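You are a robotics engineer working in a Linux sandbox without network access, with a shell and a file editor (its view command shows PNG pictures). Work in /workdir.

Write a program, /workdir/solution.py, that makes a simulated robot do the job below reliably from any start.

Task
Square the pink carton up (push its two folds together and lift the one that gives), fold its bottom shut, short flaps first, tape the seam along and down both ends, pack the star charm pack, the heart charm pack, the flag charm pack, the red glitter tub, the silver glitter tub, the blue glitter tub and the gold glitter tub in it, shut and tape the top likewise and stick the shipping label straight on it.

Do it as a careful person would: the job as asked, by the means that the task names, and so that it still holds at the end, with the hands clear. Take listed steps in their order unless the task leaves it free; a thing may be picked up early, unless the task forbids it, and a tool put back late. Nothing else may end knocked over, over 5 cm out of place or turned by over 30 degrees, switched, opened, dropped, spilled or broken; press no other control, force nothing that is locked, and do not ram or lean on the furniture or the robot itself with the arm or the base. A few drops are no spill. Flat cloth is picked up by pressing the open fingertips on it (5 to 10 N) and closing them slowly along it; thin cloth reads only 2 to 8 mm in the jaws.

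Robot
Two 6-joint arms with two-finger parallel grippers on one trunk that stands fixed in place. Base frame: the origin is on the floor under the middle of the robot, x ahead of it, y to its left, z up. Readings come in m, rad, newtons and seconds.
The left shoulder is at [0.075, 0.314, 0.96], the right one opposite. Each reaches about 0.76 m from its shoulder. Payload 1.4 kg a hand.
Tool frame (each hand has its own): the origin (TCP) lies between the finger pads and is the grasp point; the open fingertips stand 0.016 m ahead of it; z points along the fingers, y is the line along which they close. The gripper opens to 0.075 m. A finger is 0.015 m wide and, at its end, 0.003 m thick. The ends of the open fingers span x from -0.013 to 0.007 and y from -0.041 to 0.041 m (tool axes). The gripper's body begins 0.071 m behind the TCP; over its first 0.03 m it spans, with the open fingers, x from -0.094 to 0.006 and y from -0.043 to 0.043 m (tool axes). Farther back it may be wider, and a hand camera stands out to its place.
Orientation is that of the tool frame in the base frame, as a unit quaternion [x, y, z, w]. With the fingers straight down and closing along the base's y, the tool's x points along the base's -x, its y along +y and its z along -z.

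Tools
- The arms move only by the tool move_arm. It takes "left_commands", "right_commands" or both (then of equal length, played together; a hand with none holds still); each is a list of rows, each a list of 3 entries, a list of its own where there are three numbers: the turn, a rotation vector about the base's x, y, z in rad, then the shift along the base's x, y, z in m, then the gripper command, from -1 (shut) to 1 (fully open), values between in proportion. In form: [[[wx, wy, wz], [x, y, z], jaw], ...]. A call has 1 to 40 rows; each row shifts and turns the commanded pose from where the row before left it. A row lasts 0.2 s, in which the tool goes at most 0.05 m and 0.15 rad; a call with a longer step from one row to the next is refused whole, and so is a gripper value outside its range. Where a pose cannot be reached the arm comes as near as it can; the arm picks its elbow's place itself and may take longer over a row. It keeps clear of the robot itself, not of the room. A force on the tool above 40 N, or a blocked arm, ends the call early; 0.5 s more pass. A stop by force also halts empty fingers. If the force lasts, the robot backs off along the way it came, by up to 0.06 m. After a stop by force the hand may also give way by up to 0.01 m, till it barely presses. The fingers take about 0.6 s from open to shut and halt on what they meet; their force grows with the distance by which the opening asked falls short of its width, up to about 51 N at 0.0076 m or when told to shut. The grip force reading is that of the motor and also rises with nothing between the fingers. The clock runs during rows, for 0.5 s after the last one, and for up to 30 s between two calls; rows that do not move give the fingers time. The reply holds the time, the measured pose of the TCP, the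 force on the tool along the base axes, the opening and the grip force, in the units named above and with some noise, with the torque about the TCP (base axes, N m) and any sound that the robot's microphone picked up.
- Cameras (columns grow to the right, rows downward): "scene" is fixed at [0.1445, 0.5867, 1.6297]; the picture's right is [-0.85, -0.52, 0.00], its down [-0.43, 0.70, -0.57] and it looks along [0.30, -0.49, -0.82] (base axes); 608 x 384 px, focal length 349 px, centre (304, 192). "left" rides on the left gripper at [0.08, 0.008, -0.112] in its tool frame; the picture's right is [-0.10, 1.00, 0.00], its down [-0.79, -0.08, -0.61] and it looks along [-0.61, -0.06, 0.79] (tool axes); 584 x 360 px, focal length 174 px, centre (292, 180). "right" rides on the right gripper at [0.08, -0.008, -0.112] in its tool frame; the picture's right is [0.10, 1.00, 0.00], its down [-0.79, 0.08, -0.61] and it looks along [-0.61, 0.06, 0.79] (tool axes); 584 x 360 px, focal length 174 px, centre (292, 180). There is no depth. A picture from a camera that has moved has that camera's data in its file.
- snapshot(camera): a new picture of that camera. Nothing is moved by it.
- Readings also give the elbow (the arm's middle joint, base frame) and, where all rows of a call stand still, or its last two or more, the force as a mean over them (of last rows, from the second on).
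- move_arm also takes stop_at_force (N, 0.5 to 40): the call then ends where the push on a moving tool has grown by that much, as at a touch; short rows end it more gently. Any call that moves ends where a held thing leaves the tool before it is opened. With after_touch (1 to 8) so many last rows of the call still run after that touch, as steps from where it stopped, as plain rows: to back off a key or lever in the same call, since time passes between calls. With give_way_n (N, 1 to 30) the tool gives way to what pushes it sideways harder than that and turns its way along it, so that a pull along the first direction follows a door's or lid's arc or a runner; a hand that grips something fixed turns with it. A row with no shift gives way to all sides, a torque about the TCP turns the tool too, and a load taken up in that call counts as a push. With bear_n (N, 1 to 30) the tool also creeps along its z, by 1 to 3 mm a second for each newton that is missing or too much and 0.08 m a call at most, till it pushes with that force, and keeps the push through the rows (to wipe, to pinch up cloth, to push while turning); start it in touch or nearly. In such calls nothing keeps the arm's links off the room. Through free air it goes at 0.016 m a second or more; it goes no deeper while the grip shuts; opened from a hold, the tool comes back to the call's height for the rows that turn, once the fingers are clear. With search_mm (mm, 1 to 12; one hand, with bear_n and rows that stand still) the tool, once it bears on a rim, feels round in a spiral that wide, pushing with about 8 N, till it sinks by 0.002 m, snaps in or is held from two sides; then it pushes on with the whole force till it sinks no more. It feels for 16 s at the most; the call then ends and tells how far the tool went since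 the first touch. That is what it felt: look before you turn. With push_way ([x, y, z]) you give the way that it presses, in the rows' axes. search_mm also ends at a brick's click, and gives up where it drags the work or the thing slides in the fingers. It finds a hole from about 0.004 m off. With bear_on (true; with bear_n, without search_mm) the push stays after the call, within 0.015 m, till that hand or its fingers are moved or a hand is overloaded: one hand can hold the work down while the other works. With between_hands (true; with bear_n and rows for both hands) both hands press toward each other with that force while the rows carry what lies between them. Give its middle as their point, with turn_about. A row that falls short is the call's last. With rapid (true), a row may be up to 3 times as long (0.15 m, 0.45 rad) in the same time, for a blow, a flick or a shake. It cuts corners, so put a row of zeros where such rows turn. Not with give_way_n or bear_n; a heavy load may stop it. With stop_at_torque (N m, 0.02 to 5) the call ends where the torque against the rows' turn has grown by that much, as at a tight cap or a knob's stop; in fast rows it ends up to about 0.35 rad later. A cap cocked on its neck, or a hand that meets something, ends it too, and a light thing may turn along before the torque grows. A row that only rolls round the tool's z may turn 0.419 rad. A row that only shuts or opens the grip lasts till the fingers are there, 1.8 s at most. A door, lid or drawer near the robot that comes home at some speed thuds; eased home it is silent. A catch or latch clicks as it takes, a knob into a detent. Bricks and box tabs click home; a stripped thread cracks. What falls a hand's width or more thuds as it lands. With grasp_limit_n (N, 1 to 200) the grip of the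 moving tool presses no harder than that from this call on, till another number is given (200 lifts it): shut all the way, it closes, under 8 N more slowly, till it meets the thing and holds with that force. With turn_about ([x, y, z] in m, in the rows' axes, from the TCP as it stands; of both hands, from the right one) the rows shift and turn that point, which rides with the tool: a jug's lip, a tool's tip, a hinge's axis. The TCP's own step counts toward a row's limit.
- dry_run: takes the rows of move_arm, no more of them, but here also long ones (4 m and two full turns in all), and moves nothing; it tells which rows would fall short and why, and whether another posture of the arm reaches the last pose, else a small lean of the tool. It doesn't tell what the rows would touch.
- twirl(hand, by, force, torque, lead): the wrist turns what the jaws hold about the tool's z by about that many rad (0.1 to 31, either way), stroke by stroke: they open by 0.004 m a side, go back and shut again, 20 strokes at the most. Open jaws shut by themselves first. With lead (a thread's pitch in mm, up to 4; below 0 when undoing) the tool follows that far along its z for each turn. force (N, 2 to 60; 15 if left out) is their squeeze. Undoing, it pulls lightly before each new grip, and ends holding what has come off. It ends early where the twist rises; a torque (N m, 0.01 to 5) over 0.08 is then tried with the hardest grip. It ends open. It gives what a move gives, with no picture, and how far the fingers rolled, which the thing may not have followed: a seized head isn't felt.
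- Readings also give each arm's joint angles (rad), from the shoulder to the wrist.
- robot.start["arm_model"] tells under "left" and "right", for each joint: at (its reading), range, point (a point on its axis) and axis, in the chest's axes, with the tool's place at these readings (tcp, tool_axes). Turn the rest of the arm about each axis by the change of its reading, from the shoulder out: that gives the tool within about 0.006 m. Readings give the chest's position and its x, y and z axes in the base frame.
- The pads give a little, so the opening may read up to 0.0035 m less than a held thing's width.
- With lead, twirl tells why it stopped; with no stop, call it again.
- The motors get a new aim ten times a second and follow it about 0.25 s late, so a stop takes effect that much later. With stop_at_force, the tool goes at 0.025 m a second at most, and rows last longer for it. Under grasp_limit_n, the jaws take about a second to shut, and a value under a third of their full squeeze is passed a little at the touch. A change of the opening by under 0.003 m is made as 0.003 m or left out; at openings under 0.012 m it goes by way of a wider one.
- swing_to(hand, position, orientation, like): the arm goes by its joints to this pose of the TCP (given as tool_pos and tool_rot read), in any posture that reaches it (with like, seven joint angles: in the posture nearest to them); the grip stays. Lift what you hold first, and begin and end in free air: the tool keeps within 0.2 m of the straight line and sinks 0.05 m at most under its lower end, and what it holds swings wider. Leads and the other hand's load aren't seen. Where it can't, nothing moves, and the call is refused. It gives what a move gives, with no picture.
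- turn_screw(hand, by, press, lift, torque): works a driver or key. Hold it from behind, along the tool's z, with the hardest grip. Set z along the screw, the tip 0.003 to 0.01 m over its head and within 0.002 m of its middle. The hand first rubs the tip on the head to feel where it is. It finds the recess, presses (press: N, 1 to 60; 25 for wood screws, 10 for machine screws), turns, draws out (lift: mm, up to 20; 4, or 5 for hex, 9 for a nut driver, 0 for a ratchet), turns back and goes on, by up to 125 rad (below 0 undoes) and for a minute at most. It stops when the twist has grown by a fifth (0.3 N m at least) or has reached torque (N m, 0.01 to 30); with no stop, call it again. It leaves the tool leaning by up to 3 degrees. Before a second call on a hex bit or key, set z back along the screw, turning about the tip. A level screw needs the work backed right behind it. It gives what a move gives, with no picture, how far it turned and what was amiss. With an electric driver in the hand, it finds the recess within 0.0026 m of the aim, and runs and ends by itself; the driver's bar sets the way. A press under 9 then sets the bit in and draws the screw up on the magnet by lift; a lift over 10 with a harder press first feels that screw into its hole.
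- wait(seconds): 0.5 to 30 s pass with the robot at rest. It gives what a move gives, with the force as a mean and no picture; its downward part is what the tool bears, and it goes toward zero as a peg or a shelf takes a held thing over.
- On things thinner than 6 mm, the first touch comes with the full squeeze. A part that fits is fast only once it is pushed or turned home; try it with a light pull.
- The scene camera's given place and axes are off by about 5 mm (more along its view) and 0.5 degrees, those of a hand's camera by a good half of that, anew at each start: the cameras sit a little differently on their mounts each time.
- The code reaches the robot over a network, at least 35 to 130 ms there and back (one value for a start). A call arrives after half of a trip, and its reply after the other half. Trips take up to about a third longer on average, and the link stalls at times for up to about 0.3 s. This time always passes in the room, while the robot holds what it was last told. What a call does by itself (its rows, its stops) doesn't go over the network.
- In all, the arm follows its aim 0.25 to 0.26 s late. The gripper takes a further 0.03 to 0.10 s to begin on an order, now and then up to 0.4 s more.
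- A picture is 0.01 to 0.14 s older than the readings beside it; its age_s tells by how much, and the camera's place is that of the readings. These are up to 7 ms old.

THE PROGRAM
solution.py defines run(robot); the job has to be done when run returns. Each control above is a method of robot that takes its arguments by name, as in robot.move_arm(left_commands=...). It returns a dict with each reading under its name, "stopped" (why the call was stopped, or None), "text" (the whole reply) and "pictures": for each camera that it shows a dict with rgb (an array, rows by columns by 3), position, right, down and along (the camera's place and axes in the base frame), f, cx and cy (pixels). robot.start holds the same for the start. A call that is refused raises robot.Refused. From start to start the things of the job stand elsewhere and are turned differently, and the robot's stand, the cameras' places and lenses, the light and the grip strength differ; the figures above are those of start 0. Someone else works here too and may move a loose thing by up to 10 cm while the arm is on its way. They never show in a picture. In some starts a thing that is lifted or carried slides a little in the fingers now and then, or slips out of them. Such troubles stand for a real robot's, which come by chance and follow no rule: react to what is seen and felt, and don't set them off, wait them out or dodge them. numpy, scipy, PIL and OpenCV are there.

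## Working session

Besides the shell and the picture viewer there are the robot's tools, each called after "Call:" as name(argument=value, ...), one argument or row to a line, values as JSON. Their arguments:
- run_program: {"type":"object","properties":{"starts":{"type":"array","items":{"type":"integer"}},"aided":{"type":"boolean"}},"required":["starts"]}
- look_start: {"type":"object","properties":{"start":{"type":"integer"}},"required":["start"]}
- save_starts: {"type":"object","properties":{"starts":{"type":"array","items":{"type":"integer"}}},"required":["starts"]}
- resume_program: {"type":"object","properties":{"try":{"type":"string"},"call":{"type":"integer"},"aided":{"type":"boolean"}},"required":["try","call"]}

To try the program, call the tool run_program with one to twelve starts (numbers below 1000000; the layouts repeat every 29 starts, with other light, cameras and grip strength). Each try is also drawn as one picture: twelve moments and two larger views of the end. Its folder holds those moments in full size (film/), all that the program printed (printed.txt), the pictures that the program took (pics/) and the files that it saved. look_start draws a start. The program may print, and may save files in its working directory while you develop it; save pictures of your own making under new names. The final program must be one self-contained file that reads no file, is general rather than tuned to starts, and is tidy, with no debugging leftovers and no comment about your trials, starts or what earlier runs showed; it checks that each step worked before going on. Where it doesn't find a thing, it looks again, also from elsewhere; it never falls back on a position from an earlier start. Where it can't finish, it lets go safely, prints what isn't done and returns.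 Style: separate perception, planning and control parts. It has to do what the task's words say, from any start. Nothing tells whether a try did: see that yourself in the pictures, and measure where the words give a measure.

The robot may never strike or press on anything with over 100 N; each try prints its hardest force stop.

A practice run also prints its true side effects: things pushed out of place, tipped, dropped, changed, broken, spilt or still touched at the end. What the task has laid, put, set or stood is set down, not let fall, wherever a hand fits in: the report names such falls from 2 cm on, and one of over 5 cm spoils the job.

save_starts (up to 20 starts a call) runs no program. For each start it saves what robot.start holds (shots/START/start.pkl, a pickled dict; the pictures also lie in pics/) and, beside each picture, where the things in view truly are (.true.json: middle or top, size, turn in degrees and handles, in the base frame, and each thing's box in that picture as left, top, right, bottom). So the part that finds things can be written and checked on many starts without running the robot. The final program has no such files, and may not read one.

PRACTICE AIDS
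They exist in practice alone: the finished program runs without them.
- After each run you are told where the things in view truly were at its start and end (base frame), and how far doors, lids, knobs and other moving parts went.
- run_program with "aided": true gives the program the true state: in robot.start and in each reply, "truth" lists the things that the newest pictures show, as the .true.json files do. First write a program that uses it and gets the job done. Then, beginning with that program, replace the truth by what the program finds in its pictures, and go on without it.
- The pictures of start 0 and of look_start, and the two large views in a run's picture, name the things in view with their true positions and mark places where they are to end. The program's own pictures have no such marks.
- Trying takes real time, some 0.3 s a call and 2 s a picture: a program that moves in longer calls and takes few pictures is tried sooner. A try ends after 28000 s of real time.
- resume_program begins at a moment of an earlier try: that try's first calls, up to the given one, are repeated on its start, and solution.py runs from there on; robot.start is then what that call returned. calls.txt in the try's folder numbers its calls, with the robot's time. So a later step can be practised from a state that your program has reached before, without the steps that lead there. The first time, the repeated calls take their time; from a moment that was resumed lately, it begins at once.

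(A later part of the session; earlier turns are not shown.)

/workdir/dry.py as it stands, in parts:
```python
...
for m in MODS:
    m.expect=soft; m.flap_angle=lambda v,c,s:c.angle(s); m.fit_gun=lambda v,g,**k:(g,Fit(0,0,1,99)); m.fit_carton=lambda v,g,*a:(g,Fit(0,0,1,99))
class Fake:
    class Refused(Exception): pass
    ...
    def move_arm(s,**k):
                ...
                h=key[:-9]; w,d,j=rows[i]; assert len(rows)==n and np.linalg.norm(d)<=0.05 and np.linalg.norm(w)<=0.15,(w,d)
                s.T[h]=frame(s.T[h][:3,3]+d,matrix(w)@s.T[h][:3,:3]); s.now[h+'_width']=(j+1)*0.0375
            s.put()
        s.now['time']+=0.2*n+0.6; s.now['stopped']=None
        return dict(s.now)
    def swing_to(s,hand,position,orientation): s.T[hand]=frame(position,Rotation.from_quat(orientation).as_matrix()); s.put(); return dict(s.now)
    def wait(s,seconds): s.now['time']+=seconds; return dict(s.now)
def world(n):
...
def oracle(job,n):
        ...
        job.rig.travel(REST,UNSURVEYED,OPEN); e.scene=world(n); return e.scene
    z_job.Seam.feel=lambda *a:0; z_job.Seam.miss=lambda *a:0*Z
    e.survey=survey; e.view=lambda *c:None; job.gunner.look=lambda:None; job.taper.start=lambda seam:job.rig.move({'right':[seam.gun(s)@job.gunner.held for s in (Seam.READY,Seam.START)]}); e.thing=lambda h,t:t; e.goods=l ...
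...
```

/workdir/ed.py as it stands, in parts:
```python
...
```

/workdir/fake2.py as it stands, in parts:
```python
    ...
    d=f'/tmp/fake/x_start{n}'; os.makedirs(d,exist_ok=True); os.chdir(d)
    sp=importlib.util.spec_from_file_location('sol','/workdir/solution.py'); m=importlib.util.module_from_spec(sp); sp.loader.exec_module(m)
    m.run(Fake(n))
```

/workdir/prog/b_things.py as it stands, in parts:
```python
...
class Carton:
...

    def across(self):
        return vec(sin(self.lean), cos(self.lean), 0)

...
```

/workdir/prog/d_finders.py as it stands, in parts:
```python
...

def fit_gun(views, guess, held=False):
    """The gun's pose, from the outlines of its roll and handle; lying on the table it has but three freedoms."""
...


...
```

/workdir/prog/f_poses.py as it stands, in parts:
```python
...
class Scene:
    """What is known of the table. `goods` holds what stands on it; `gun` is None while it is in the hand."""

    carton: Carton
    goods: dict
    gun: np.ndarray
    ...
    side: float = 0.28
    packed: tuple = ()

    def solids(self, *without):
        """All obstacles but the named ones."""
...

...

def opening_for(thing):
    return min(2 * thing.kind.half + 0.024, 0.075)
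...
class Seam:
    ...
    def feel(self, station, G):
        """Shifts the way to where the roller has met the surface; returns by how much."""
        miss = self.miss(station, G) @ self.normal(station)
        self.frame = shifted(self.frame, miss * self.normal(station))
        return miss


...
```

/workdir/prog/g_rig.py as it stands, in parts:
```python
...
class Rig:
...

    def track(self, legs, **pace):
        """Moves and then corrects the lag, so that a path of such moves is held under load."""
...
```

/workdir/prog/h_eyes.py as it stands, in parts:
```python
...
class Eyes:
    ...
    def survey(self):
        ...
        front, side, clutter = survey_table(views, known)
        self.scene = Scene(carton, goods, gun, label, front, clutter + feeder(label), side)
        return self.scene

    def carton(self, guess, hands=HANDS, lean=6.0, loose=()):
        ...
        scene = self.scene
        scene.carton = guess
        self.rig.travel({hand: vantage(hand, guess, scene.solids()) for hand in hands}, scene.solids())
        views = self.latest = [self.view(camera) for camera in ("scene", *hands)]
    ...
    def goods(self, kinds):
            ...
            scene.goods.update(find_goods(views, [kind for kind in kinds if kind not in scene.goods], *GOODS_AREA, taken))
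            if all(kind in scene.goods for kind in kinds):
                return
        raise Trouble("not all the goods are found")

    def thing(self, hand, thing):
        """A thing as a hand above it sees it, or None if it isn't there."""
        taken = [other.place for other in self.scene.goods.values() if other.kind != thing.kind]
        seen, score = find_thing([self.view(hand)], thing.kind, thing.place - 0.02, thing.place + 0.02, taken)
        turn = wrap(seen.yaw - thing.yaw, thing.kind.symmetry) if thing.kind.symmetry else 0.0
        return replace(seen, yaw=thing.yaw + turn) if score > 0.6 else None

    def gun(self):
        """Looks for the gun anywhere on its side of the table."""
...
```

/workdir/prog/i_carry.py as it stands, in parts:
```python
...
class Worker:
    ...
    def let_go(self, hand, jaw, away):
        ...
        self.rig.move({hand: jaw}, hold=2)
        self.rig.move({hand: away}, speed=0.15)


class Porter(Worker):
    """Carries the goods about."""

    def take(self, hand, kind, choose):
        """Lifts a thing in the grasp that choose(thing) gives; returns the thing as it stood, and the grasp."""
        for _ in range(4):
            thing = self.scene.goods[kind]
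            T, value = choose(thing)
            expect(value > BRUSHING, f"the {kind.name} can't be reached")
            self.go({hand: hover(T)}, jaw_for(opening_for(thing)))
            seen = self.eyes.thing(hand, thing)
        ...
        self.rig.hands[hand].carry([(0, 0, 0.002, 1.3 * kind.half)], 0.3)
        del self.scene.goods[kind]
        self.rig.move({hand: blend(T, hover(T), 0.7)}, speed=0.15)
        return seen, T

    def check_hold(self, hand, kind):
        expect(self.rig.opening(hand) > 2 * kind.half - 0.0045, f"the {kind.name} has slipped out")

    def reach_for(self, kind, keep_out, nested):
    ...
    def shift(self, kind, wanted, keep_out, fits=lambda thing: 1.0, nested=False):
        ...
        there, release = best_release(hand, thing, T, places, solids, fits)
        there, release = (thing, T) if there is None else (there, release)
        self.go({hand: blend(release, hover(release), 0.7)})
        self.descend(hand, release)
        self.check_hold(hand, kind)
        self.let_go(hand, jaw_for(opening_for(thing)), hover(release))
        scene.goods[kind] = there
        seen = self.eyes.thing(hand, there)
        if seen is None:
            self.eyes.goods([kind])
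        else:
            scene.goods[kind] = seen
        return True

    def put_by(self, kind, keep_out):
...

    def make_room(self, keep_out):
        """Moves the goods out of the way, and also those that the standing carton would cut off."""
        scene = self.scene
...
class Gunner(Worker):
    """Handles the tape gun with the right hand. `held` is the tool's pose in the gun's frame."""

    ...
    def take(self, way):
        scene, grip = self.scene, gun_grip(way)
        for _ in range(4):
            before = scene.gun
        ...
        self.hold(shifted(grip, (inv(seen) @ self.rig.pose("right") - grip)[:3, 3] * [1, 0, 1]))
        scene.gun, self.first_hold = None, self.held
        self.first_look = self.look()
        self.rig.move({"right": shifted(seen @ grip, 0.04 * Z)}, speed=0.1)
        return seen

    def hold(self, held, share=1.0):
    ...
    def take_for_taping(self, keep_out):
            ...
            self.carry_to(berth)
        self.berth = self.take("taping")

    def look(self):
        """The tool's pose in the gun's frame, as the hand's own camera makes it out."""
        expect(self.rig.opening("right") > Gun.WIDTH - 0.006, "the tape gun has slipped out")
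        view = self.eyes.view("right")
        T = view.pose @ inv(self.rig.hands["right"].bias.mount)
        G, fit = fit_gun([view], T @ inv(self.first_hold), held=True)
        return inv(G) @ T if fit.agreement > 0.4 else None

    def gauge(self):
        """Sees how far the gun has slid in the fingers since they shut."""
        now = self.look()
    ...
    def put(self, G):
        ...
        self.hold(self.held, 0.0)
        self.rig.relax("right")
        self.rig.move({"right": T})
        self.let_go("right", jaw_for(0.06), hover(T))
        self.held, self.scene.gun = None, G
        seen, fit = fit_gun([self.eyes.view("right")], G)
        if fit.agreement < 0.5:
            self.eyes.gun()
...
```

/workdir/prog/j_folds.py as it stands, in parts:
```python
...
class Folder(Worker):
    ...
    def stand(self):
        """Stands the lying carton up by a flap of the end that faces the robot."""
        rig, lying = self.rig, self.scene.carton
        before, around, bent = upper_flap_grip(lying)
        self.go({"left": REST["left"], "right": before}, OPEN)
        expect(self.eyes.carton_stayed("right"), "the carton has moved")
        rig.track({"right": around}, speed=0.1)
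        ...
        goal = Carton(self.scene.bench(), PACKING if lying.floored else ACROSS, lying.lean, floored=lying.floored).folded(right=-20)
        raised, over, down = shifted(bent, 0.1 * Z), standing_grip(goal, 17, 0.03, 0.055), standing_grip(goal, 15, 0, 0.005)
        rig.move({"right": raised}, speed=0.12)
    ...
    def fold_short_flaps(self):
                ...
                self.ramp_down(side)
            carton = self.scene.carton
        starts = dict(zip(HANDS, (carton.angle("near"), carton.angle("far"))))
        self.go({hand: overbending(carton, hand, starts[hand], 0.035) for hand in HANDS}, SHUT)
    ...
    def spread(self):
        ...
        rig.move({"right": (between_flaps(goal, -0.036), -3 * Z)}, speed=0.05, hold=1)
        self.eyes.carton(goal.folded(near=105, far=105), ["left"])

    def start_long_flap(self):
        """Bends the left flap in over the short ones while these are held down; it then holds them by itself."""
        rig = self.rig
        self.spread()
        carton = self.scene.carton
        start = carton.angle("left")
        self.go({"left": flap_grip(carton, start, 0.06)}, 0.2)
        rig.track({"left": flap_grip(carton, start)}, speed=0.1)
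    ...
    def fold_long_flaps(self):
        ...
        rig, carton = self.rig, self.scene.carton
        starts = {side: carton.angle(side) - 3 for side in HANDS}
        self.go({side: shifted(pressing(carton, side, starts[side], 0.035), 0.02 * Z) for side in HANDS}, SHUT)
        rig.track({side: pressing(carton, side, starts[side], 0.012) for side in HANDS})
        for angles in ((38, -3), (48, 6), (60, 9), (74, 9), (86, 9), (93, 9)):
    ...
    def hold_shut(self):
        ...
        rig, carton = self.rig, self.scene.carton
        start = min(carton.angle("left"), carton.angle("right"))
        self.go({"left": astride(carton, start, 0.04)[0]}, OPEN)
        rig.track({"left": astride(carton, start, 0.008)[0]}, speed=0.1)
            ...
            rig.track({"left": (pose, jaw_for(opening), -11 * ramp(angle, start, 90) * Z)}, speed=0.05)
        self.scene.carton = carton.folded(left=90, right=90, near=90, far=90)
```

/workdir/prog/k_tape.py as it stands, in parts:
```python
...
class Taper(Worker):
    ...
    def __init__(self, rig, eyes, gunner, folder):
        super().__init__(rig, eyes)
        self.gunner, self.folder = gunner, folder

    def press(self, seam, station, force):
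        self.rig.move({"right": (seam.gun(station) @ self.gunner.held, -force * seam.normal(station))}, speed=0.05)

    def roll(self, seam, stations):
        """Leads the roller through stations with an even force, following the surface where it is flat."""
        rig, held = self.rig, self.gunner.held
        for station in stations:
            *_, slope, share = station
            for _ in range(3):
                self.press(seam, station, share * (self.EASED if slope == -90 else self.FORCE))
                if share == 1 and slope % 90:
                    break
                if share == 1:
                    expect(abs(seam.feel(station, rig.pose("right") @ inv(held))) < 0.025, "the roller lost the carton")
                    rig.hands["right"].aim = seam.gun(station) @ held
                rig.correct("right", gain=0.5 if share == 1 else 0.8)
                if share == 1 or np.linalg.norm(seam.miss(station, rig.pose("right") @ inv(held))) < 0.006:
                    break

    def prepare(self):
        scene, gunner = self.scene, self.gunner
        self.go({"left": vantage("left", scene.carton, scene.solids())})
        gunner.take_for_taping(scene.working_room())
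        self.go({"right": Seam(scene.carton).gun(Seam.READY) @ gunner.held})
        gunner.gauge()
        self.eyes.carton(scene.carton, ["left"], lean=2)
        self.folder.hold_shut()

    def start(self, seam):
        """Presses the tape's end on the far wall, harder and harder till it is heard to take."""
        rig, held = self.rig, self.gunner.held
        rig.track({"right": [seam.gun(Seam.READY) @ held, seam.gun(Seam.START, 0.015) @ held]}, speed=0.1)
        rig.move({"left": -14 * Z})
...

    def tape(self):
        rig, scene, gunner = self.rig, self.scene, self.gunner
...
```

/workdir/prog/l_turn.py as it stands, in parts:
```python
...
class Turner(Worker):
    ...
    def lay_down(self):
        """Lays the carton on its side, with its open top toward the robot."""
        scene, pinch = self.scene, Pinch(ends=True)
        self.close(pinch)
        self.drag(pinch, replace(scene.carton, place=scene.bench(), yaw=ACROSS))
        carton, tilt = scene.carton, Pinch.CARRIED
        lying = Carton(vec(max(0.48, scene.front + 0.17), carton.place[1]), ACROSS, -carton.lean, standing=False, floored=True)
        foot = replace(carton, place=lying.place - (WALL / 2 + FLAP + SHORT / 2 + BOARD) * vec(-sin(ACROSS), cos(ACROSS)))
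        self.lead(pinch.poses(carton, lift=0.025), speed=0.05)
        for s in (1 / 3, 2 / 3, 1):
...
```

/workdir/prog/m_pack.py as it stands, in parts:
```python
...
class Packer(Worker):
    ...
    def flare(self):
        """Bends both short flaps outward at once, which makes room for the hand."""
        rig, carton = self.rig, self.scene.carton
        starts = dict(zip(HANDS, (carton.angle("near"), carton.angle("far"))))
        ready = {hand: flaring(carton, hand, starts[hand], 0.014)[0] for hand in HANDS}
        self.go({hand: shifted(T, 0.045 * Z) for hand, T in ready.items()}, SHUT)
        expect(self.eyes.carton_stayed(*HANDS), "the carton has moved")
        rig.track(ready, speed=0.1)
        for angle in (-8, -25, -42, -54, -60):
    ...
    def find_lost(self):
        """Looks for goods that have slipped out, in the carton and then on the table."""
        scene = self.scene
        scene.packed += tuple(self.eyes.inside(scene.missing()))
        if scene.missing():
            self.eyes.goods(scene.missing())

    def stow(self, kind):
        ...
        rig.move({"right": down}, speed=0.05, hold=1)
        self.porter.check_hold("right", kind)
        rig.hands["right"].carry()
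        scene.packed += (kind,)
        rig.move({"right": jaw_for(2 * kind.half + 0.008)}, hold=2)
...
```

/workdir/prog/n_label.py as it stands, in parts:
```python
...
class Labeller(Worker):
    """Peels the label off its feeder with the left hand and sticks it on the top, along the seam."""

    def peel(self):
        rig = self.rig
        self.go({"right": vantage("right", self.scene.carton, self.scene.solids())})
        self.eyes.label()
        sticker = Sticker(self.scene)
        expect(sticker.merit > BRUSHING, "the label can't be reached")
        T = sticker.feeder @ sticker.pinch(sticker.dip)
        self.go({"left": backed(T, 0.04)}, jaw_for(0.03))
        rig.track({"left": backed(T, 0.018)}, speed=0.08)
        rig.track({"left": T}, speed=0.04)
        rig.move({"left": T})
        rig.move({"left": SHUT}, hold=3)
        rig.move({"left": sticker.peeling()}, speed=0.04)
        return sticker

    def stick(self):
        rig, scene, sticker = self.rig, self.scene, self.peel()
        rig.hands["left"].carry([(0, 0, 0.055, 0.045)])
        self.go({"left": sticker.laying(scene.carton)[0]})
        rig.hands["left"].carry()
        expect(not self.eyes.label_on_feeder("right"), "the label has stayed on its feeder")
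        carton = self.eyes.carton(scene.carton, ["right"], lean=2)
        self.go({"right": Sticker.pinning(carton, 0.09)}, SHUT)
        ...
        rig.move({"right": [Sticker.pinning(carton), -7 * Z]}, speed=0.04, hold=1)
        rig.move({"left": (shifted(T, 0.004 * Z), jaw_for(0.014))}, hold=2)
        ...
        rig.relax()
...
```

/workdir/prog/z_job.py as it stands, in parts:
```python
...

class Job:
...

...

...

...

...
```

View /workdir/v/a.png

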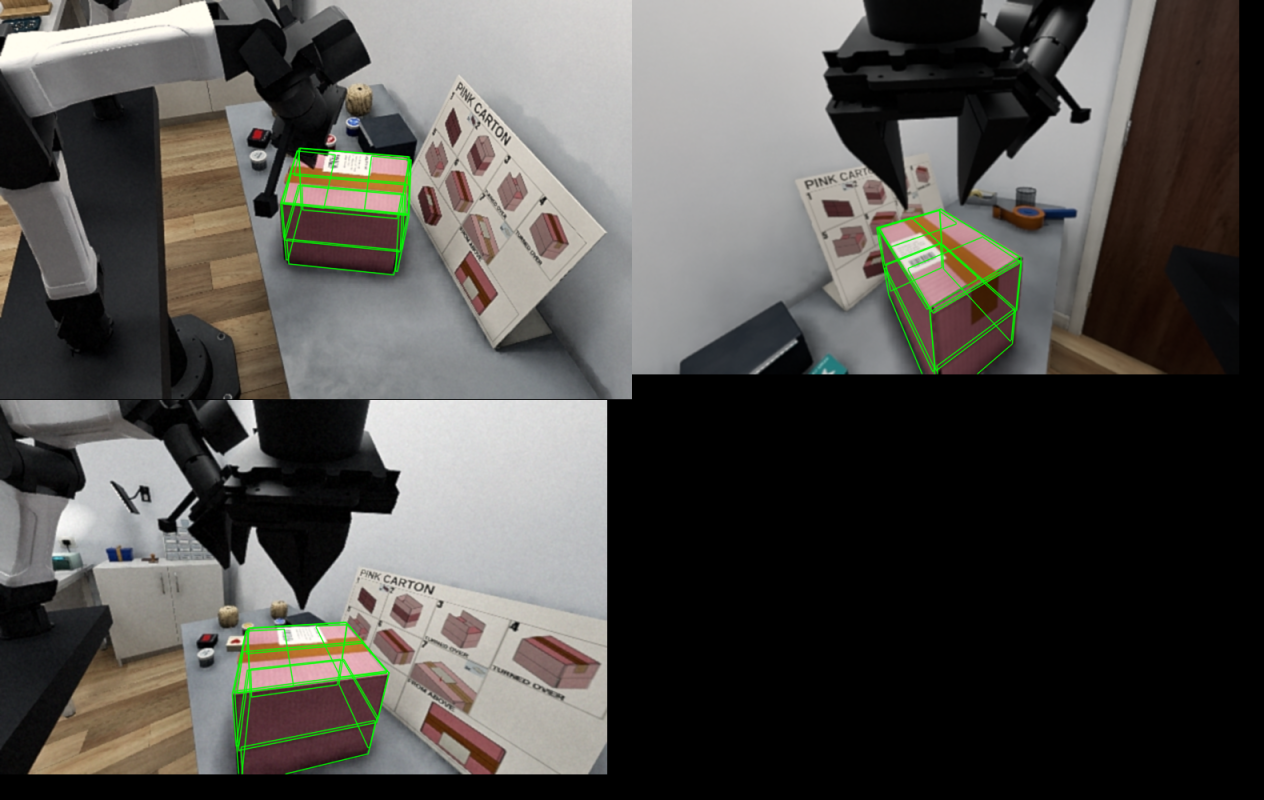

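```bash
cd /workdir; cat > e1.py <<'E'
from ed import *
sub('b_things.py',('''    def across(self):
        return vec(sin(self.lean)''','''    def loose(self):
        """The flaps that are in sight and free to spring."""
        if not self.standing or min(self.flaps) >= 90:
            return ()
        return SIDES[:2] if min(self.angle("near"), self.angle("far")) > 84 else SIDES

    def across(self):
        return vec(sin(self.lean)'''))
sub('d_finders.py',('''def fit_gun(views''','''def tape_cover(views, carton):
    """The share of the seam, and that of the upper part of the near wall, that is seen to be under tape."""
    seam = [(x, y, BOARD / 2) for x in np.linspace(-0.1, 0.1, 21) for y in (-0.004, 0.004)]
    tail = [(-LONG / 2 - BOARD, 0, -z) for z in np.linspace(0.008, 0.032, 7)]
    shares = []
    for points, normal in ((seam, Z), (tail, -X)):
        facing = [view for view in views if (apply(inv(carton.frame()), view.pose[:3, 3]) - points[0]) @ normal > 0.03]
        taped = [sample(view.layer("orange")[0], view.project(apply(carton.frame(), points))) > 0.5 for view in facing]
        shares.append(np.any(taped, 0).mean() if facing else 1.0)
    return shares


def fit_gun(views'''))
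sub('f_poses.py',('''    """What is known of the table. `goods` holds what stands on it; `gun` is None while it is in the hand."""''',
'''    """What is known of the table. `goods` holds what stands on it; `gun` is None while it is in the hand.

    `becoming` holds the other shapes that the carton may have while it is being worked on.
    """'''),
('''    packed: tuple = ()
''','''    packed: tuple = ()
    becoming: tuple = ()
'''),
('''def opening_for(thing):''','''def over_carton(hand, carton, solids):
    """A pose from which a hand sees the floor of the open carton."""
    options = [eye(vec(*carton.place, TABLE), distance, pointing(-SIDE[hand] * yaw, pitch))
               for distance in (0.38, 0.35) for pitch in (5, 12, 20) for yaw in (12, 40, 70)]
    return max(options, key=lambda T: merit(hand, [T], solids, 0.075))


def retreat(hand, T, top):
    """Poses that take a hand back from where it works, and up to a height if it reaches that."""
    back = shifted(backed(T, 0.025), 0.015 * Z)
    rise = np.clip(top - back[2, 3], 0.03, 0.2)
    options = [shifted(backed(back, farther), share * rise * Z) for share in (1, 0.6, 0.3) for farther in (0, 0.04)]
    return [pose for pose in (back, next((pose for pose in options if room(hand, pose) > 0.05), back)) if room(hand, pose) > 0] or [T]


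def opening_for(thing):'''))
sub('g_rig.py',('''    def track(self, legs''','''    def slacken(self):
        """Gives up every push and aim: the hands are to stay where they are."""
        for name, hand in self.hands.items():
            hand.aim, hand.push, hand.trim, hand.lapsed = self.pose(name), NO_PUSH, np.zeros(6), None

    def track(self, legs'''))
sub('h_eyes.py',('''        scene.carton = carton
        return carton
''','''        scene.carton, scene.becoming = carton, ()
        return carton

    def carton_anew(self, hands):
        """Finds the carton wherever it has got to, in whichever of its possible shapes."""
        scene = self.scene
        self.rig.travel({hand: REST[hand] for hand in hands}, scene.solids() + [shape.solid() for shape in scene.becoming])
        views = [self.view(camera) for camera in ("scene", *hands)]
        found = [fit_carton(views, guess, 12, [12 if side in shape.loose() else 1 for side in SIDES])
                 for shape in (scene.carton, *scene.becoming) for guess in (shape, search_carton(views, shape, 0.12, 45))]
        best = max(found, key=lambda option: option[1].count * option[1].agreement)[0]
        self.carton(best, hands, lean=8, loose=best.loose())
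'''),
('''            if all(kind in scene.goods for kind in kinds):
                return
        raise Trouble("not all the goods are found")
''','''            if all(kind in scene.goods for kind in kinds):
                return
        raise Trouble("not all the goods are found")

    def inside(self, kinds):
        """Those of the goods that are seen to stand in the open carton."""
        carton, solids = self.scene.carton, self.scene.solids()
        self.rig.travel({"left": REST["left"], "right": over_carton("right", carton, solids)}, solids, OPEN)
        taken = [Stowage.way(carton, kind)[-1][:2, 3] for kind in self.scene.packed]
        views, span = [self.view("right")], vec(0.07, 0.1)
        return [kind for kind in kinds if find_thing(views, kind, carton.place - span, carton.place + span, taken, TABLE + Stowage.FLOOR)[1] > 0.55]
'''))

sub('i_carry.py',('''        self.rig.move({hand: away}, speed=0.15)

''','''        self.rig.move({hand: away}, speed=0.15)

    def back_off(self, keep):
        """Draws both hands back from their work; shut fingers open a little first, but for those that are to keep hold."""
        rig = self.rig
        rig.slacken()
        for hand in HANDS:
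            if hand not in keep and rig.hands[hand].jaw == SHUT and rig.opening(hand) > 0.001:
                rig.move({hand: jaw_for(rig.opening(hand) + 0.02)}, hold=2)
        top = TABLE + 0.1 if self.scene is None else self.scene.carton.solid().corners()[:, 2].max() + 0.04
        rig.move({hand: retreat(hand, rig.aim(hand), top) for hand in HANDS}, speed=0.08)

'''),
('''    """Carries the goods about."""

''','''    """Carries the goods about. `burden` is the hand, the thing as it stood and the grasp, while one is held."""

    burden = None

'''),
('''        del self.scene.goods[kind]
''','''        self.burden = hand, self.scene.goods.pop(kind), T
'''),
('''    def check_hold(self, hand, kind):
        expect(self.rig.opening(hand) > 2 * kind.half - 0.0045, f"the {kind.name} has slipped out")
''','''    def holds(self):
        hand, thing, _ = self.burden
        return self.rig.opening(hand) > 2 * thing.kind.half - 0.0045

    def unload(self):
        """Makes sure that the thing is still in the fingers as these are about to let it go."""
        hand, thing, _ = self.burden
        expect(self.holds(), f"the {thing.kind.name} has slipped out")
        self.rig.hands[hand].carry()
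        self.burden = None

    def set_down(self, hand, thing, T):
        self.go({hand: blend(T, hover(T), 0.7)})
        self.descend(hand, T)
        self.unload()
        self.scene.goods[thing.kind] = thing
        self.let_go(hand, jaw_for(opening_for(thing)), hover(T))
        seen = self.eyes.thing(hand, thing)
        if seen is None:
            self.eyes.goods([thing.kind])
        else:
            self.scene.goods[thing.kind] = seen

    def take_stock(self):
        """The hands that still hold a thing. One that has slipped out over the open carton has dropped into it."""
        if self.burden and not self.holds():
            (hand, thing, _), carton = self.burden, self.scene.carton
            self.rig.hands[hand].carry()
            self.burden = None
            if carton.floored and (abs(apply(inv(carton.frame()), self.rig.pose(hand)[:3, 3])[:2]) < vec(LONG, SHORT) / 2).all():
                self.scene.packed += (thing.kind,)
        return [self.burden[0]] if self.burden else []
'''),
('''        there, release = (thing, T) if there is None else (there, release)
        self.go({hand: blend(release, hover(release), 0.7)})
        self.descend(hand, release)
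        self.check_hold(hand, kind)
        self.let_go(hand, jaw_for(opening_for(thing)), hover(release))
        scene.goods[kind] = there
        seen = self.eyes.thing(hand, there)
        if seen is None:
            self.eyes.goods([kind])
        else:
            scene.goods[kind] = seen
        return True
''','''        self.set_down(hand, *((thing, T) if there is None else (there, release)))
        return True
'''),
('''    """Handles the tape gun with the right hand. `held` is the tool's pose in the gun's frame."""''',
'''    """Handles the tape gun with the right hand: `held` is the tool's pose in the gun's frame, `berth` where the gun lay."""'''),
('''        scene, grip = self.scene, gun_grip(way)
        for _ in range(4):''','''        scene, grip = self.scene, gun_grip(way)
        for _ in range(4):'''),
('''        scene.gun, self.first_hold = None, self.held
''','''        scene.gun, self.berth, self.first_hold = None, seen, self.held
'''),
('''speed=0.1)
        return seen
''','''speed=0.1)
'''),
('''        self.berth = self.take("taping")
''','''        self.take("taping")

    def holds(self):
        return self.rig.opening("right") > Gun.WIDTH - 0.006

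    def take_stock(self):
        """The hands that still hold the gun."""
        if self.held is not None and not self.holds():
            self.rig.hands["right"].carry()
            self.held = None
        return [] if self.held is None else ["right"]
'''),
('''        expect(self.rig.opening("right") > Gun.WIDTH - 0.006, "the tape gun has slipped out")''','''        expect(self.holds(), "the tape gun has slipped out")'''),
('''        self.let_go("right", jaw_for(0.06), hover(T))
        self.held, self.scene.gun = None, G
''','''        self.held, self.scene.gun = None, G
        self.let_go("right", jaw_for(0.06), hover(T))
'''))
sub('m_pack.py',('''        self.porter.check_hold("right", kind)
        rig.hands["right"].carry()
''','''        self.porter.unload()
'''),
('''        """Looks for goods that have slipped out, in the carton and then on the table."""
        scene = self.scene
        scene.packed += tuple(self.eyes.inside(scene.missing()))
        if scene.missing():
            self.eyes.goods(scene.missing())
''','''        """Looks for goods that have slipped out, on the table and then in the carton."""
        scene = self.scene
        try:
            self.eyes.goods(scene.missing())
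        except Trouble:
            scene.packed += tuple(self.eyes.inside(scene.missing()))
            if scene.missing():
                raise
'''))

sub('j_folds.py',('''        rig, carton = self.rig, self.scene.carton
        folds = Folds(carton)
''','''        rig, carton = self.rig, self.scene.carton
        if abs(carton.lean) < 20:
            return
        self.scene.becoming = tuple(replace(carton, lean=lean) for lean in (6.0, 35.0, 62.0))
        folds = Folds(carton)
'''),
('''        rig, lying = self.rig, self.scene.carton
        before''','''        rig, lying = self.rig, self.scene.carton
        if lying.standing:
            return
        before'''),
('''        raised, over, down =''','''        self.scene.becoming = goal, replace(goal, place=lying.place), replace(lying, place=goal.place)
        raised, over, down ='''),
('''        rig.relax("right")
        rig.track({"right": [between_flaps(partway''','''        self.scene.becoming = (goal.folded(near=73, far=73),)
        rig.relax("right")
        rig.track({"right": [between_flaps(partway'''),
('''        starts = dict(zip(HANDS, (carton.angle("near"), carton.angle("far"))))
        self.go({hand: overbending''','''        starts = dict(zip(HANDS, (carton.angle("near"), carton.angle("far"))))
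        self.scene.becoming = (carton.folded(near=65, far=65),)
        self.go({hand: overbending'''),
('''        self.eyes.carton(goal.folded(near=105, far=105), ["left"])
''','''        carton = self.eyes.carton(goal.folded(near=105, far=105), ["left"])
        self.scene.becoming = carton.folded(near=73, far=73), carton.folded(left=30, near=86, far=86)
'''),
('''        rig = self.rig
        self.spread()
''','''        rig = self.rig
        if self.scene.carton.loose() == HANDS and self.scene.carton.angle("left") > 22:
            return
        self.spread()
'''),
('''        starts = {side: carton.angle(side) - 3 for side in HANDS}
''','''        starts = {side: carton.angle(side) - 3 for side in HANDS}
        self.scene.becoming = (carton.folded(left=42, right=42),)
'''),
('''        self.scene.carton = carton.folded(left=90, right=90, near=90, far=90)''',
'''        self.scene.carton, self.scene.becoming = carton.folded(left=90, right=90, near=90, far=90), (carton,)'''),
('''        start = min(carton.angle("left"), carton.angle("right"))
''','''        start = min(carton.angle("left"), carton.angle("right"), 80)
'''))

between('k_tape.py','    def press(self','    def prepare(','''    def press(self, seam, station, force):
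        self.rig.move({"right": (seam.gun(station) @ self.gunner.held, -force * seam.normal(station))}, speed=0.05)

    def roll(self, seam, stations):
        """Leads the roller through stations with an even force, following the surface where it is flat."""
        rig, held = self.rig, self.gunner.held
        for station in stations:
            *_, slope, share = station
            for _ in range(3):
                if not self.go_on(lambda: self.press(seam, station, share * (self.EASED if slope == -90 else self.FORCE))):
                    continue
                if share == 1 and slope % 90:
                    break
                if share == 1:
                    seam.feel(station, rig.pose("right") @ inv(held))
                    rig.hands["right"].aim = seam.gun(station) @ held
                rig.correct("right", gain=0.5 if share == 1 else 0.8)
                if share == 1 or np.linalg.norm(seam.miss(station, rig.pose("right") @ inv(held))) < 0.006:
                    break

    def go_on(self, motion):
        """Tells whether a motion ran to its end. A few stops are put up with, as the tape ties the gun to the carton till it is cut."""
        try:
            motion()
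        except Trouble:
            self.stops += 1
            if self.stops > 4 or not self.gunner.holds():
                raise
            return False
        return True

''')
between('k_tape.py','    def tape(self)',None,'''    def steady(self, carton):
        """Takes the left fingers off the flaps, which the tape now holds, and bears down beside the tape's way."""
        rig = self.rig
        rig.relax("left")
        rig.move({"left": [astride(carton, 90, 0.02)[0], (steadying(carton, 0.025), SHUT)]}, speed=0.12)
        rig.correct("left")
        rig.move({"left": [steadying(carton, 0.002), (steadying(carton), -18 * Z)]}, speed=0.05)
        rig.correct("left", gain=0.5)

    def tape(self):
        self.prepare()
        rig, scene, gunner = self.rig, self.scene, self.gunner
        carton, seam, self.stops = scene.carton, Seam(scene.carton), 0
        self.start(seam)
        self.roll(seam, [Seam.START] + Seam.RISE)
        self.go_on(lambda: self.steady(carton))
        self.roll(seam, Seam.RUN + Seam.FALL)
        for last in Seam.CUT:
            self.roll(seam, [last])
            if "snap" in rig.heard:
                break
        rig.relax()
        rig.move({"right": seam.gun(last, 0.02) @ gunner.held}, speed=0.06)
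        rig.move({"left": steadying(carton, 0.05), "right": shifted(seam.gun(last, 0.03), 0.09 * Z) @ gunner.held}, speed=0.12)
        expect("snap" in rig.heard, "the tape was not cut")
        gunner.put(gunner.berth)
        carton = self.eyes.carton(carton, lean=2)
        expect(min(tape_cover(self.eyes.latest, carton)) > 0.7, "the tape doesn't lie along the seam and down the wall")
''')
sub('k_tape.py',('self.gunner, self.folder = gunner, folder','self.gunner, self.folder, self.stops = gunner, folder, 0'),
('''        scene, gunner = self.scene, self.gunner
        self.go(''','''        """Takes the gun to the far end of the carton, and shuts the flaps."""
        scene, gunner = self.scene, self.gunner
        self.go('''))
sub('f_poses.py',('''        """Shifts the way to where the roller has met the surface; returns by how much."""
        miss = self.miss(station, G) @ self.normal(station)
        self.frame = shifted(self.frame, miss * self.normal(station))
        return miss
''','''        """Shifts the way to where the roller has met the surface, unless that is too far off to be the carton."""
        miss = self.miss(station, G) @ self.normal(station)
        if abs(miss) < 0.025:
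            self.frame = shifted(self.frame, miss * self.normal(station))
'''))
sub('l_turn.py',('''        carton = self.scene.carton
        for shares''','''        carton, self.scene.becoming = self.scene.carton, (goal,)
        for shares'''),
('''        scene, pinch = self.scene, Pinch(ends=True)
        self.close(pinch)
''','''        scene, pinch = self.scene, Pinch(ends=True)
        if not scene.carton.standing:
            return
        self.swivel()
        self.close(pinch)
'''),
('''        self.lead(pinch.poses(carton, lift=0.025)''','''        scene.becoming = foot, lying
        self.lead(pinch.poses(carton, lift=0.025)'''))
sub('n_label.py',('''    """Peels the label off its feeder with the left hand and sticks it on the top, along the seam."""

''','''    """Peels the label off its feeder with the left hand and sticks it on the top, along the seam.

    `sticker` is set while the label is in the fingers.
    """

    sticker, laid = None, False

    def take_stock(self):
        """The hands that hold the label."""
        return [] if self.sticker is None else ["left"]

'''),
('''        rig.move({"left": sticker.peeling()}, speed=0.04)
        return sticker
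''','''        rig.move({"left": sticker.peeling()}, speed=0.04)
        self.sticker = sticker
'''),
('''        rig, scene, sticker = self.rig, self.scene, self.peel()
        rig.hands["left"].carry([(0, 0, 0.055, 0.045)])
        self.go({"left": sticker.laying(scene.carton)[0]})
        rig.hands["left"].carry()
        expect(not self.eyes.label_on_feeder("right"), "the label has stayed on its feeder")
''','''        if self.laid:
            return
        if self.sticker is None:
            self.peel()
        rig, scene, sticker = self.rig, self.scene, self.sticker
        rig.hands["left"].carry([(0, 0, 0.055, 0.045)])
        self.go({"left": sticker.laying(scene.carton)[0]})
        rig.hands["left"].carry()
        if self.eyes.label_on_feeder("right"):
            self.sticker = None
            raise Trouble("the label has stayed on its feeder")
'''),
('''        rig.move({"left": (shifted(T, 0.004 * Z), jaw_for(0.014))}, hold=2)
''','''        self.sticker, self.laid = None, True
        rig.move({"left": (shifted(T, 0.004 * Z), jaw_for(0.014))}, hold=2)
'''))
sub('z_job.py',('''class Job:
''','''class Job:
    ATTEMPTS = 3

'''),
('''                ("take the gun to tape the bottom", self.taper.prepare),
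''',''),('''                ("take the gun to tape the top", self.taper.prepare),
''',''),('''                ("turn the carton round", self.turner.swivel),
                ("lay it on its side"''','''                ("lay the carton on its side"'''),
('''        self.porter.make_room(self.keep_out())
''','''        self.porter.make_room(self.keep_out())

    def let_go(self):
        """Draws the hands back from their work and puts down what they hold; returns the hands that are free."""
        porter, gunner = self.porter, self.gunner
        porter.back_off(porter.take_stock() + gunner.take_stock() + self.labeller.take_stock())
        if porter.burden:
            porter.set_down(*porter.burden)
        if gunner.held is not None:
            gunner.put(gunner.berth)
        return [hand for hand in HANDS if hand not in self.labeller.take_stock()]

    def recover(self):
        """After a step has gone wrong, frees the hands and sees how things stand."""
        hands = self.let_go()
        if self.eyes.scene is not None:
            self.eyes.carton_anew(hands)
            if self.eyes.scene.gun is None:
                self.eyes.gun()

    def persist(self, step):
        for attempt in range(1, self.ATTEMPTS + 1):
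            try:
                if attempt > 1:
                    self.recover()
                return step()
            except self.troubles as trouble:
                if attempt == self.ATTEMPTS:
                    raise
                print(f"Trying again: {trouble}.")

    def withdraw(self, unfinished):
        for _ in range(self.ATTEMPTS):
            try:
                if unfinished:
                    self.let_go()
                return self.rig.travel(REST, UNSURVEYED if self.eyes.scene is None else self.eyes.scene.solids())
            except self.troubles as trouble:
                print(f"While withdrawing: {trouble}.")

    def run(self):
        steps = self.steps()
        while steps:
            try:
                self.persist(steps[0][1])
            except self.troubles as trouble:
                print(f"Giving up: {trouble}. Not done: {'; '.join(words for words, _ in steps)}.")
                break
            steps.pop(0)
        self.withdraw(unfinished=bool(steps))


def run(robot):
    Job(robot).run()
'''),
('''        self.gun_home = None
''','''        self.troubles, self.gun_home = (Trouble, robot.Refused), None
'''))
E
python3 e1.py; head -24 prog/a_geometry.py; grep -n "^import\|^from" prog/*.py; grep -n "SIDES =\|HANDS" prog/a_geometry.py prog/b_things.py | head; cat dry_more.py 2>/dev/null
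```

```text
"""Squares up a flat carton, tapes its bottom, packs it, tapes its top and labels it, with two soft arms."""
import copy
import itertools
import re
from dataclasses import dataclass, replace
from functools import partial

import cv2
import numpy as np

# ---------------------------------------------------------------------------------------------------------------------
# Geometry and kinematics. Lengths are in metres; angles are in degrees, except joint values and rotation vectors.
# ---------------------------------------------------------------------------------------------------------------------

HANDS = ("left", "right")
SIDE = {"left": 1.0, "right": -1.0}
OTHER = {"left": "right", "right": "left"}
X, Y, Z = np.eye(3)
DOWN = np.diag([-1.0, 1.0, -1.0])
TABLE = 0.74


def vec(*values):
    return np.array(values, float)
prog/a_geometry.py:2:import copy
prog/a_geometry.py:3:import itertools
prog/a_geometry.py:4:import re
prog/a_geometry.py:5:from dataclasses import dataclass, replace
prog/a_geometry.py:6:from functools import partial
prog/a_geometry.py:8:import cv2
prog/a_geometry.py:9:import numpy as np
prog/b_things.py:1:from a_geometry import *
prog/c_sight.py:1:from b_things import *
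prog/d_finders.py:1:from c_sight import *
prog/d_finders.py:2:from scipy.linalg import block_diag
prog/e_routes.py:1:from d_finders import *
prog/f_poses.py:1:from e_routes import *
prog/g_rig.py:1:from f_poses import *
prog/g_rig.py:2:from scipy.spatial.transform import Rotation
prog/h_eyes.py:1:from g_rig import *
prog/i_carry.py:1:from h_eyes import *
prog/j_folds.py:1:from i_carry import *
prog/k_tape.py:1:from j_folds import *
prog/l_turn.py:1:from k_tape import *
prog/m_pack.py:1:from l_turn import *
prog/n_label.py:1:from m_pack import *
prog/z_job.py:1:from n_label import *
prog/a_geometry.py:15:HANDS = ("left", "right")
prog/a_geometry.py:200:ARMS = {hand: Arm(hand) for hand in HANDS}
prog/b_things.py:55:SIDES = ("left", "right", "near", "far")
if os.environ.get('TRACE'):
    _shift=Porter.shift
    def shift(self,kind,wanted,keep_out,fits=lambda t:1.0,nested=False):
        a=self.scene.goods[kind].place.copy(); r=_shift(self,kind,wanted,keep_out,fits,nested); t=self.scene.goods[kind]
        print('    shift',kind.name,a,'->',t.place,'want',wanted,'fits %.2f'%fits(t)); return r
    Porter.shift=shift
    _rel=best_release
    def rel(hand,thing,grasp,places,solids,fits):
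        r=_rel(hand,thing,grasp,places,solids,fits)
        if r[0] is None:
            held=inv(upright(thing.place,thing.yaw))@grasp
            print('     none',thing.kind.name,hand,len(places),'yaw',bearing(grasp[:,2]),'pitch',np.degrees(np.arccos(-grasp[2,2])),[round(comfort(hand,thing,upright(p,thing.yaw)@held,solids),1) for p in places[::8]])
        return r
    import i_carry; i_carry.best_release=rel
```

```bash
cd /workdir; cat > e2.py <<'E'
from ed import *
sub('b_things.py',('''min(self.flaps) >= 90:
            return ()
        return SIDES[:2] if min(self.angle("near"), self.angle("far")) > 84 else SIDES''','''min(self.flaps) > 80:
            return ()
        return HANDS if min(self.angle("near"), self.angle("far")) > 80 else SIDES'''))
sub('h_eyes.py',('''        scene.carton = guess
''','''        scene.carton, scene.becoming = guess, (scene.carton, *scene.becoming)[:4]
'''))
sub('i_carry.py',('''            if hand not in keep and rig.hands[hand].jaw == SHUT and rig.opening(hand) > 0.001:''','''            if hand not in keep and jaw_for(rig.opening(hand) - 0.001) > rig.hands[hand].jaw:'''),
('''shut fingers open a little first, but for those that are to keep hold."""''','''fingers that grip something open first, but for those that are to keep it."""'''),
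('''`held` is the tool's pose in the gun's frame, `berth` where the gun lay."""

    held = berth''','''`held` is the tool's pose in the gun's frame; `berth` is where the gun was last taken up, `home` where it first was.
    """

    held = berth = home'''),
('''with the right hand: `held`''','''with the right hand.

    `held`'''),
('''        self.first_look = self.look()
''','''        self.home = seen if self.home is None else self.home
        self.first_look = self.look()
'''),
('''    def make_room(self, keep_out):
        """Lays the gun''','''    def put_back(self):
        for _ in range(3):
            distance, angle = gap(self.scene.gun, self.home)
            if distance < 0.02 and angle < np.radians(12):
                return
            self.carry_to(self.home)
        raise Trouble("the tape gun is not back in its place")

    def make_room(self, keep_out):
        """Lays the gun'''))
between('z_job.py','    def survey(self)','    def keep_out','')
between('z_job.py','    def gun_back(self)','    def make_room','')
sub('z_job.py',('self.survey)','self.eyes.survey)'),('self.gun_back)','self.gunner.put_back)'),('self.troubles, self.gun_home = (Trouble, robot.Refused), None','self.troubles = Trouble, robot.Refused'))
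sub('h_eyes.py',('''feeder(label), side)
        return self.scene
''','''feeder(label), side)
'''))
sub('k_tape.py',('''    def tape(self):
        self.prepare()
''','''    def taped(self):
        carton = self.scene.carton
        return not carton.loose() and min(tape_cover(self.eyes.latest, carton)) > 0.7

    def tape(self):
        if self.taped():
            return
        self.prepare()
'''),
('''        carton = self.eyes.carton(carton, lean=2)
        expect(min(tape_cover(self.eyes.latest, carton)) > 0.7, "the''','''        self.eyes.carton(carton, lean=2)
        expect(self.taped(), "the'''))
E
python3 e2.py
cat > build.py <<'E'
"""python3 build.py [OUT]: joins prog/ into one self-contained file"""
import glob,re,sys
parts=[]; extra=[]
for f in sorted(glob.glob('/workdir/prog/[a-z]_*.py')):
    t=open(f).read()
    if parts:
        extra+=re.findall(r'^from scipy.*\n',t,re.M)
        t=re.sub(r'^from \S+ import .*\n','',t,flags=re.M).lstrip('\n')
    parts.append(t.rstrip('\n')+'\n')
text='\n\n'.join(parts).replace('import numpy as np\n','import numpy as np\n'+''.join(sorted(set(extra))),1)
out=sys.argv[1] if len(sys.argv)>1 else '/workdir/solution.py'
open(out,'w').write(text); compile(text,out,'exec'); print(out,text.count('\n'),'lines')
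import ast,collections
names=[n.name if hasattr(n,'name') else None for n in ast.parse(text).body]
for n in ast.parse(text).body:
    if isinstance(n,ast.Assign): names+=[x.id for t in n.targets for x in ast.walk(t) if isinstance(x,ast.Name)]
print('defined twice:',[k for k,v in collections.Counter(names).items() if k and v>1])
E
python3 build.py /tmp/s.py; python3 -m pyflakes /tmp/s.py 2>&1 | head
sed -i 's/    z_job.Seam.feel=lambda/    job.taper.taped=lambda:False\n    z_job.Seam.feel=lambda/' dry.py
(OMP_NUM_THREADS=1 python3 dry.py 0 1 4 6 7 8 > /tmp/d1.txt 2>&1 &  OMP_NUM_THREADS=1 python3 dry.py 10 14 19 20 24 28 > /tmp/d2.txt 2>&1; wait); cat /tmp/d1.txt /tmp/d2.txt | cut -c1-170 | grep -v "pack . of the goods: things -0.0[0-2].@descend:[0-9]*$"
```

```text
/tmp/s.py 2726 lines
defined twice: []
python3.13: No module named pyflakes
Traceback (most recent call last):
  File "/workdir/dry.py", line 80, in <module>
    try: step()
         ~~~~^^
  File "/workdir/dry.py", line 57, in survey
    job.rig.travel(REST,UNSURVEYED,OPEN); e.scene=world(n); return e.scene
    ~~~~~~~~~~~~~~^^^^^^^^^^^^^^^^^^^^^^
  File "/workdir/prog/g_rig.py", line 202, in travel
    self.move(legs, hold=1)
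    ~~~~~~~~~^^^^^^^^^^^^^^
  File "/workdir/prog/g_rig.py", line 130, in move
    self.play({name: own + own[-1:] * (count - len(own)) for name, own in rows.items()}, count)
    ~~~~~~~~~^^^^^^^^^^^^^^^^^^^^^^^^^^^^^^^^^^^^^^^^^^^^^^^^^^^^^^^^^^^^^^^^^^^^^^^^^^^^^^^^^^
  File "/workdir/prog/g_rig.py", line 139, in play
    self.now = self.robot.move_arm(**commands)
               ~~~~~~~~~~~~~~~~~~~^^^^^^^^^^^^
  File "/workdir/dry.py", line 45, in move_arm
    s.put()
    ~~~~~^^
  File "/workdir/dry.py", line 24, in put
    q,r=ARMS[h].solve(s.T[h]); s.note('room '+h[0],r)
                               ~~~~~~^^^^^^^^^^^^^^^^
  File "/workdir/dry.py", line 20, in note
    f=[f for f in traceback.extract_stack() if '/prog/' in f.filename and f.name not in('move','play','track','travel','go','anchor')][-1]; s.worst[key]=(v,f'{f.name}:{f.
      ~~~~~~~~~~~~~~~~~~~~~~~~~~~~~~~~~~~~~~~~~~~~~~~~~~~~~~~~~~~~~~~~~~~~~~~~~~~~~~~~~~~~~~~~~~~~~~~~~~~~~~~~~~~~~~~~~~~~~~~~~~~~~~~~^^^^
IndexError: list index out of range
Traceback (most recent call last):
  File "/workdir/dry.py", line 80, in <module>
    try: step()
         ~~~~^^
  File "/workdir/dry.py", line 57, in survey
    job.rig.travel(REST,UNSURVEYED,OPEN); e.scene=world(n); return e.scene
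    ~~~~~~~~~~~~~~^^^^^^^^^^^^^^^^^^^^^^
  File "/workdir/prog/g_rig.py", line 202, in travel
    self.move(legs, hold=1)
    ~~~~~~~~~^^^^^^^^^^^^^^
  File "/workdir/prog/g_rig.py", line 130, in move
    self.play({name: own + own[-1:] * (count - len(own)) for name, own in rows.items()}, count)
    ~~~~~~~~~^^^^^^^^^^^^^^^^^^^^^^^^^^^^^^^^^^^^^^^^^^^^^^^^^^^^^^^^^^^^^^^^^^^^^^^^^^^^^^^^^^
  File "/workdir/prog/g_rig.py", line 139, in play
    self.now = self.robot.move_arm(**commands)
               ~~~~~~~~~~~~~~~~~~~^^^^^^^^^^^^
  File "/workdir/dry.py", line 45, in move_arm
    s.put()
    ~~~~~^^
  File "/workdir/dry.py", line 24, in put
    q,r=ARMS[h].solve(s.T[h]); s.note('room '+h[0],r)
                               ~~~~~~^^^^^^^^^^^^^^^^
  File "/workdir/dry.py", line 20, in note
    f=[f for f in traceback.extract_stack() if '/prog/' in f.filename and f.name not in('move','play','track','travel','go','anchor')][-1]; s.worst[key]=(v,f'{f.name}:{f.
      ~~~~~~~~~~~~~~~~~~~~~~~~~~~~~~~~~~~~~~~~~~~~~~~~~~~~~~~~~~~~~~~~~~~~~~~~~~~~~~~~~~~~~~~~~~~~~~~~~~~~~~~~~~~~~~~~~~~~~~~~~~~~~~~~^^^^
IndexError: list index out of range
```

```bash
cd /workdir; python3 - <<'E'
from ed import *
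sub('./dry.py',("f=[f for f in traceback.extract_stack() if '/prog/' in f.filename and f.name not in('move','play','track','travel','go','anchor')][-1]","f=[f for f in traceback.extract_stack() if ('/prog/' in f.filename or f.name=='survey') and f.name not in('move','play','track','travel','go','anchor')][-1]"),
("s.now['stopped']=None\n","s.now['stopped']=None\n        if FAULT and s.job.eyes.scene and np.random.rand()<FAULT:\n            s.now['stopped']='force'; print('   fault at',[f.name for f in traceback.extract_stack() if '/prog/' in f.filename][1:5])\n"),
("s.now[h+'_width']=(j+1)*0.0375","s.now[h+'_width']=(j+1)*0.0375 if not(len(s.job.rig.hands[h].load) and FAULT) else max(0.023,(j+1)*0.0375+0.004)"),
("class Fake:","FAULT=float(os.environ.get('FAULT',0))\nclass Fake:"),
("try: step()","try: job.persist(step) if FAULT else step()"),
("m.expect=soft;","m.expect=soft; m.search_carton=lambda v,g,*a:g;"))
E
(OMP_NUM_THREADS=1 python3 dry.py 0 1 4 6 7 8 > /tmp/d1.txt 2>&1 &  OMP_NUM_THREADS=1 python3 dry.py 10 14 19 20 24 28 > /tmp/d2.txt 2>&1; wait); cat /tmp/d1.txt /tmp/d2.txt | cut -c1-170 | grep -v "pack . of the goods: things -0.0[0-2].@descend:[0-9]*$" | grep -v "short flaps: arms -0.009\|: arms 0.0[01].@[a-z_]*:[0-9]*$"
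```

```text
0
shfrsbg
t=923 cpu=30
   square the carton up: clutter 0.001@square:25/l1
   tape the bottom: things -0.007@let_go:34, arms 0.009@press:18
   fold the top's short flaps: arms -0.008@fold_short_flaps:94
   start the top's first long flap: clutter -0.001@start_long_flap:134/l20
   tape the top: things -0.007@let_go:34, arms 0.008@press:18
   stick the label on: clutter -0.012@peel:31/l8
1
shfrsbg
t=978 cpu=37
   tape the bottom: things -0.007@let_go:34
   fold the top's short flaps: arms -0.008@fold_short_flaps:94
   tape the top: things -0.007@let_go:34, arms 0.010@press:18
   stick the label on: clutter -0.013@peel:31/l8
4
shfrsbg
t=887 cpu=41
   make room: clutter 0.004@descend:25/l11
   square the carton up: clutter -0.022@square:25/l1
   tape the bottom: clutter -0.003@put:243/r17, things -0.007@let_go:34, arms 0.006@put:243
   lay the carton on its side: clutter 0.003@close:18/l7
   pack 5 of the goods: carton 0.006@take:59/r14
   fold the top's short flaps: arms -0.008@fold_short_flaps:94
   start the top's first long flap: clutter -0.008@start_long_flap:134/l20
   tape the top: things -0.007@let_go:34, arms 0.008@press:18
   stick the label on: clutter -0.012@peel:31/l8
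6
shfrsbg
t=882 cpu=34
   square the carton up: things -0.005@square:37
   tape the bottom: things -0.007@let_go:34, arms 0.009@press:18
   lay the carton on its side: clutter 0.003@close:18/l7
   fold the top's short flaps: arms -0.008@fold_short_flaps:94
   start the top's first long flap: clutter -0.008@start_long_flap:134/l20
   tape the top: things -0.007@let_go:34, arms 0.008@press:18
   stick the label on: clutter -0.012@peel:31/l8
7
shfrsbg
t=902 cpu=40
   square the carton up: clutter -0.022@square:40/l7
   stand it bottom up: clutter -0.083@stand:51/r16, room r 0.089@stand:51
   tape the bottom: things -0.007@let_go:34, arms 0.009@press:18
   lay the carton on its side: clutter 0.003@close:18/l7
   pack 1 of the goods: clutter -0.004@set_down:90/l7
   fold the top's short flaps: arms -0.008@fold_short_flaps:94
   start the top's first long flap: clutter -0.008@start_long_flap:134/l20
   tape the top: clutter 0.002@prepare:53/r16, things -0.007@let_go:34, arms 0.008@press:18
   stick the label on: clutter -0.012@peel:31/l8
8
shfrsbg
t=999 cpu=74
   tape the bottom: things -0.007@let_go:34
   pack 4 of the goods: clutter -0.003@descend:24/l10
   fold the top's short flaps: arms -0.008@fold_short_flaps:94
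   tape the top: things -0.007@let_go:34, arms 0.010@press:18
   stick the label on: clutter -0.012@peel:31/l8
10
shfrsbg
t=928 cpu=37
   tape the bottom: things -0.007@let_go:34
   fold the top's short flaps: arms -0.008@fold_short_flaps:94
   tape the top: things -0.007@let_go:34, arms 0.010@press:18
   stick the label on: clutter -0.012@peel:31/l8
14
hsfrsbg
t=996 cpu=34
   make room: clutter -0.005@descend:25/l7
   tape the bottom: things -0.007@let_go:34
   fold the top's short flaps: arms -0.008@fold_short_flaps:94
   tape the top: things -0.007@let_go:34, arms 0.010@press:18
   stick the label on: clutter -0.012@peel:31/l8
19
shfrsbg
t=1008 cpu=38
   tape the bottom: things -0.007@let_go:34
   fold the top's short flaps: arms -0.008@fold_short_flaps:94
   tape the top: things -0.007@let_go:34, arms 0.010@press:18
   stick the label on: clutter -0.012@peel:31/l8
20
shfrsbg
t=952 cpu=39
   tape the bottom: things -0.007@let_go:34
   fold the top's short flaps: arms -0.008@fold_short_flaps:94
   tape the top: things -0.007@let_go:34, arms 0.010@press:18
   stick the label on: clutter -0.013@peel:31/l8
24
shfrsbg
t=994 cpu=56
   make room: clutter -0.011@descend:24/l7
   tape the bottom: things -0.007@let_go:34
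   fold the top's short flaps: arms -0.008@fold_short_flaps:94
   tape the top: things -0.007@let_go:34, arms 0.010@press:18
   stick the label on: clutter -0.012@peel:31/l8
28
shfrsbg
t=993 cpu=40
   tape the bottom: things -0.007@let_go:34, arms 0.009@press:18
   pack 3 of the goods: clutter -0.000@descend:23/l10
   fold the top's short flaps: arms -0.008@fold_short_flaps:94
   start the top's first long flap: clutter -0.001@start_long_flap:134/l20
   tape the top: clutter 0.002@put:243/r18, things -0.007@let_go:34, arms 0.008@press:18
   stick the label on: clutter -0.012@peel:31/l8
```

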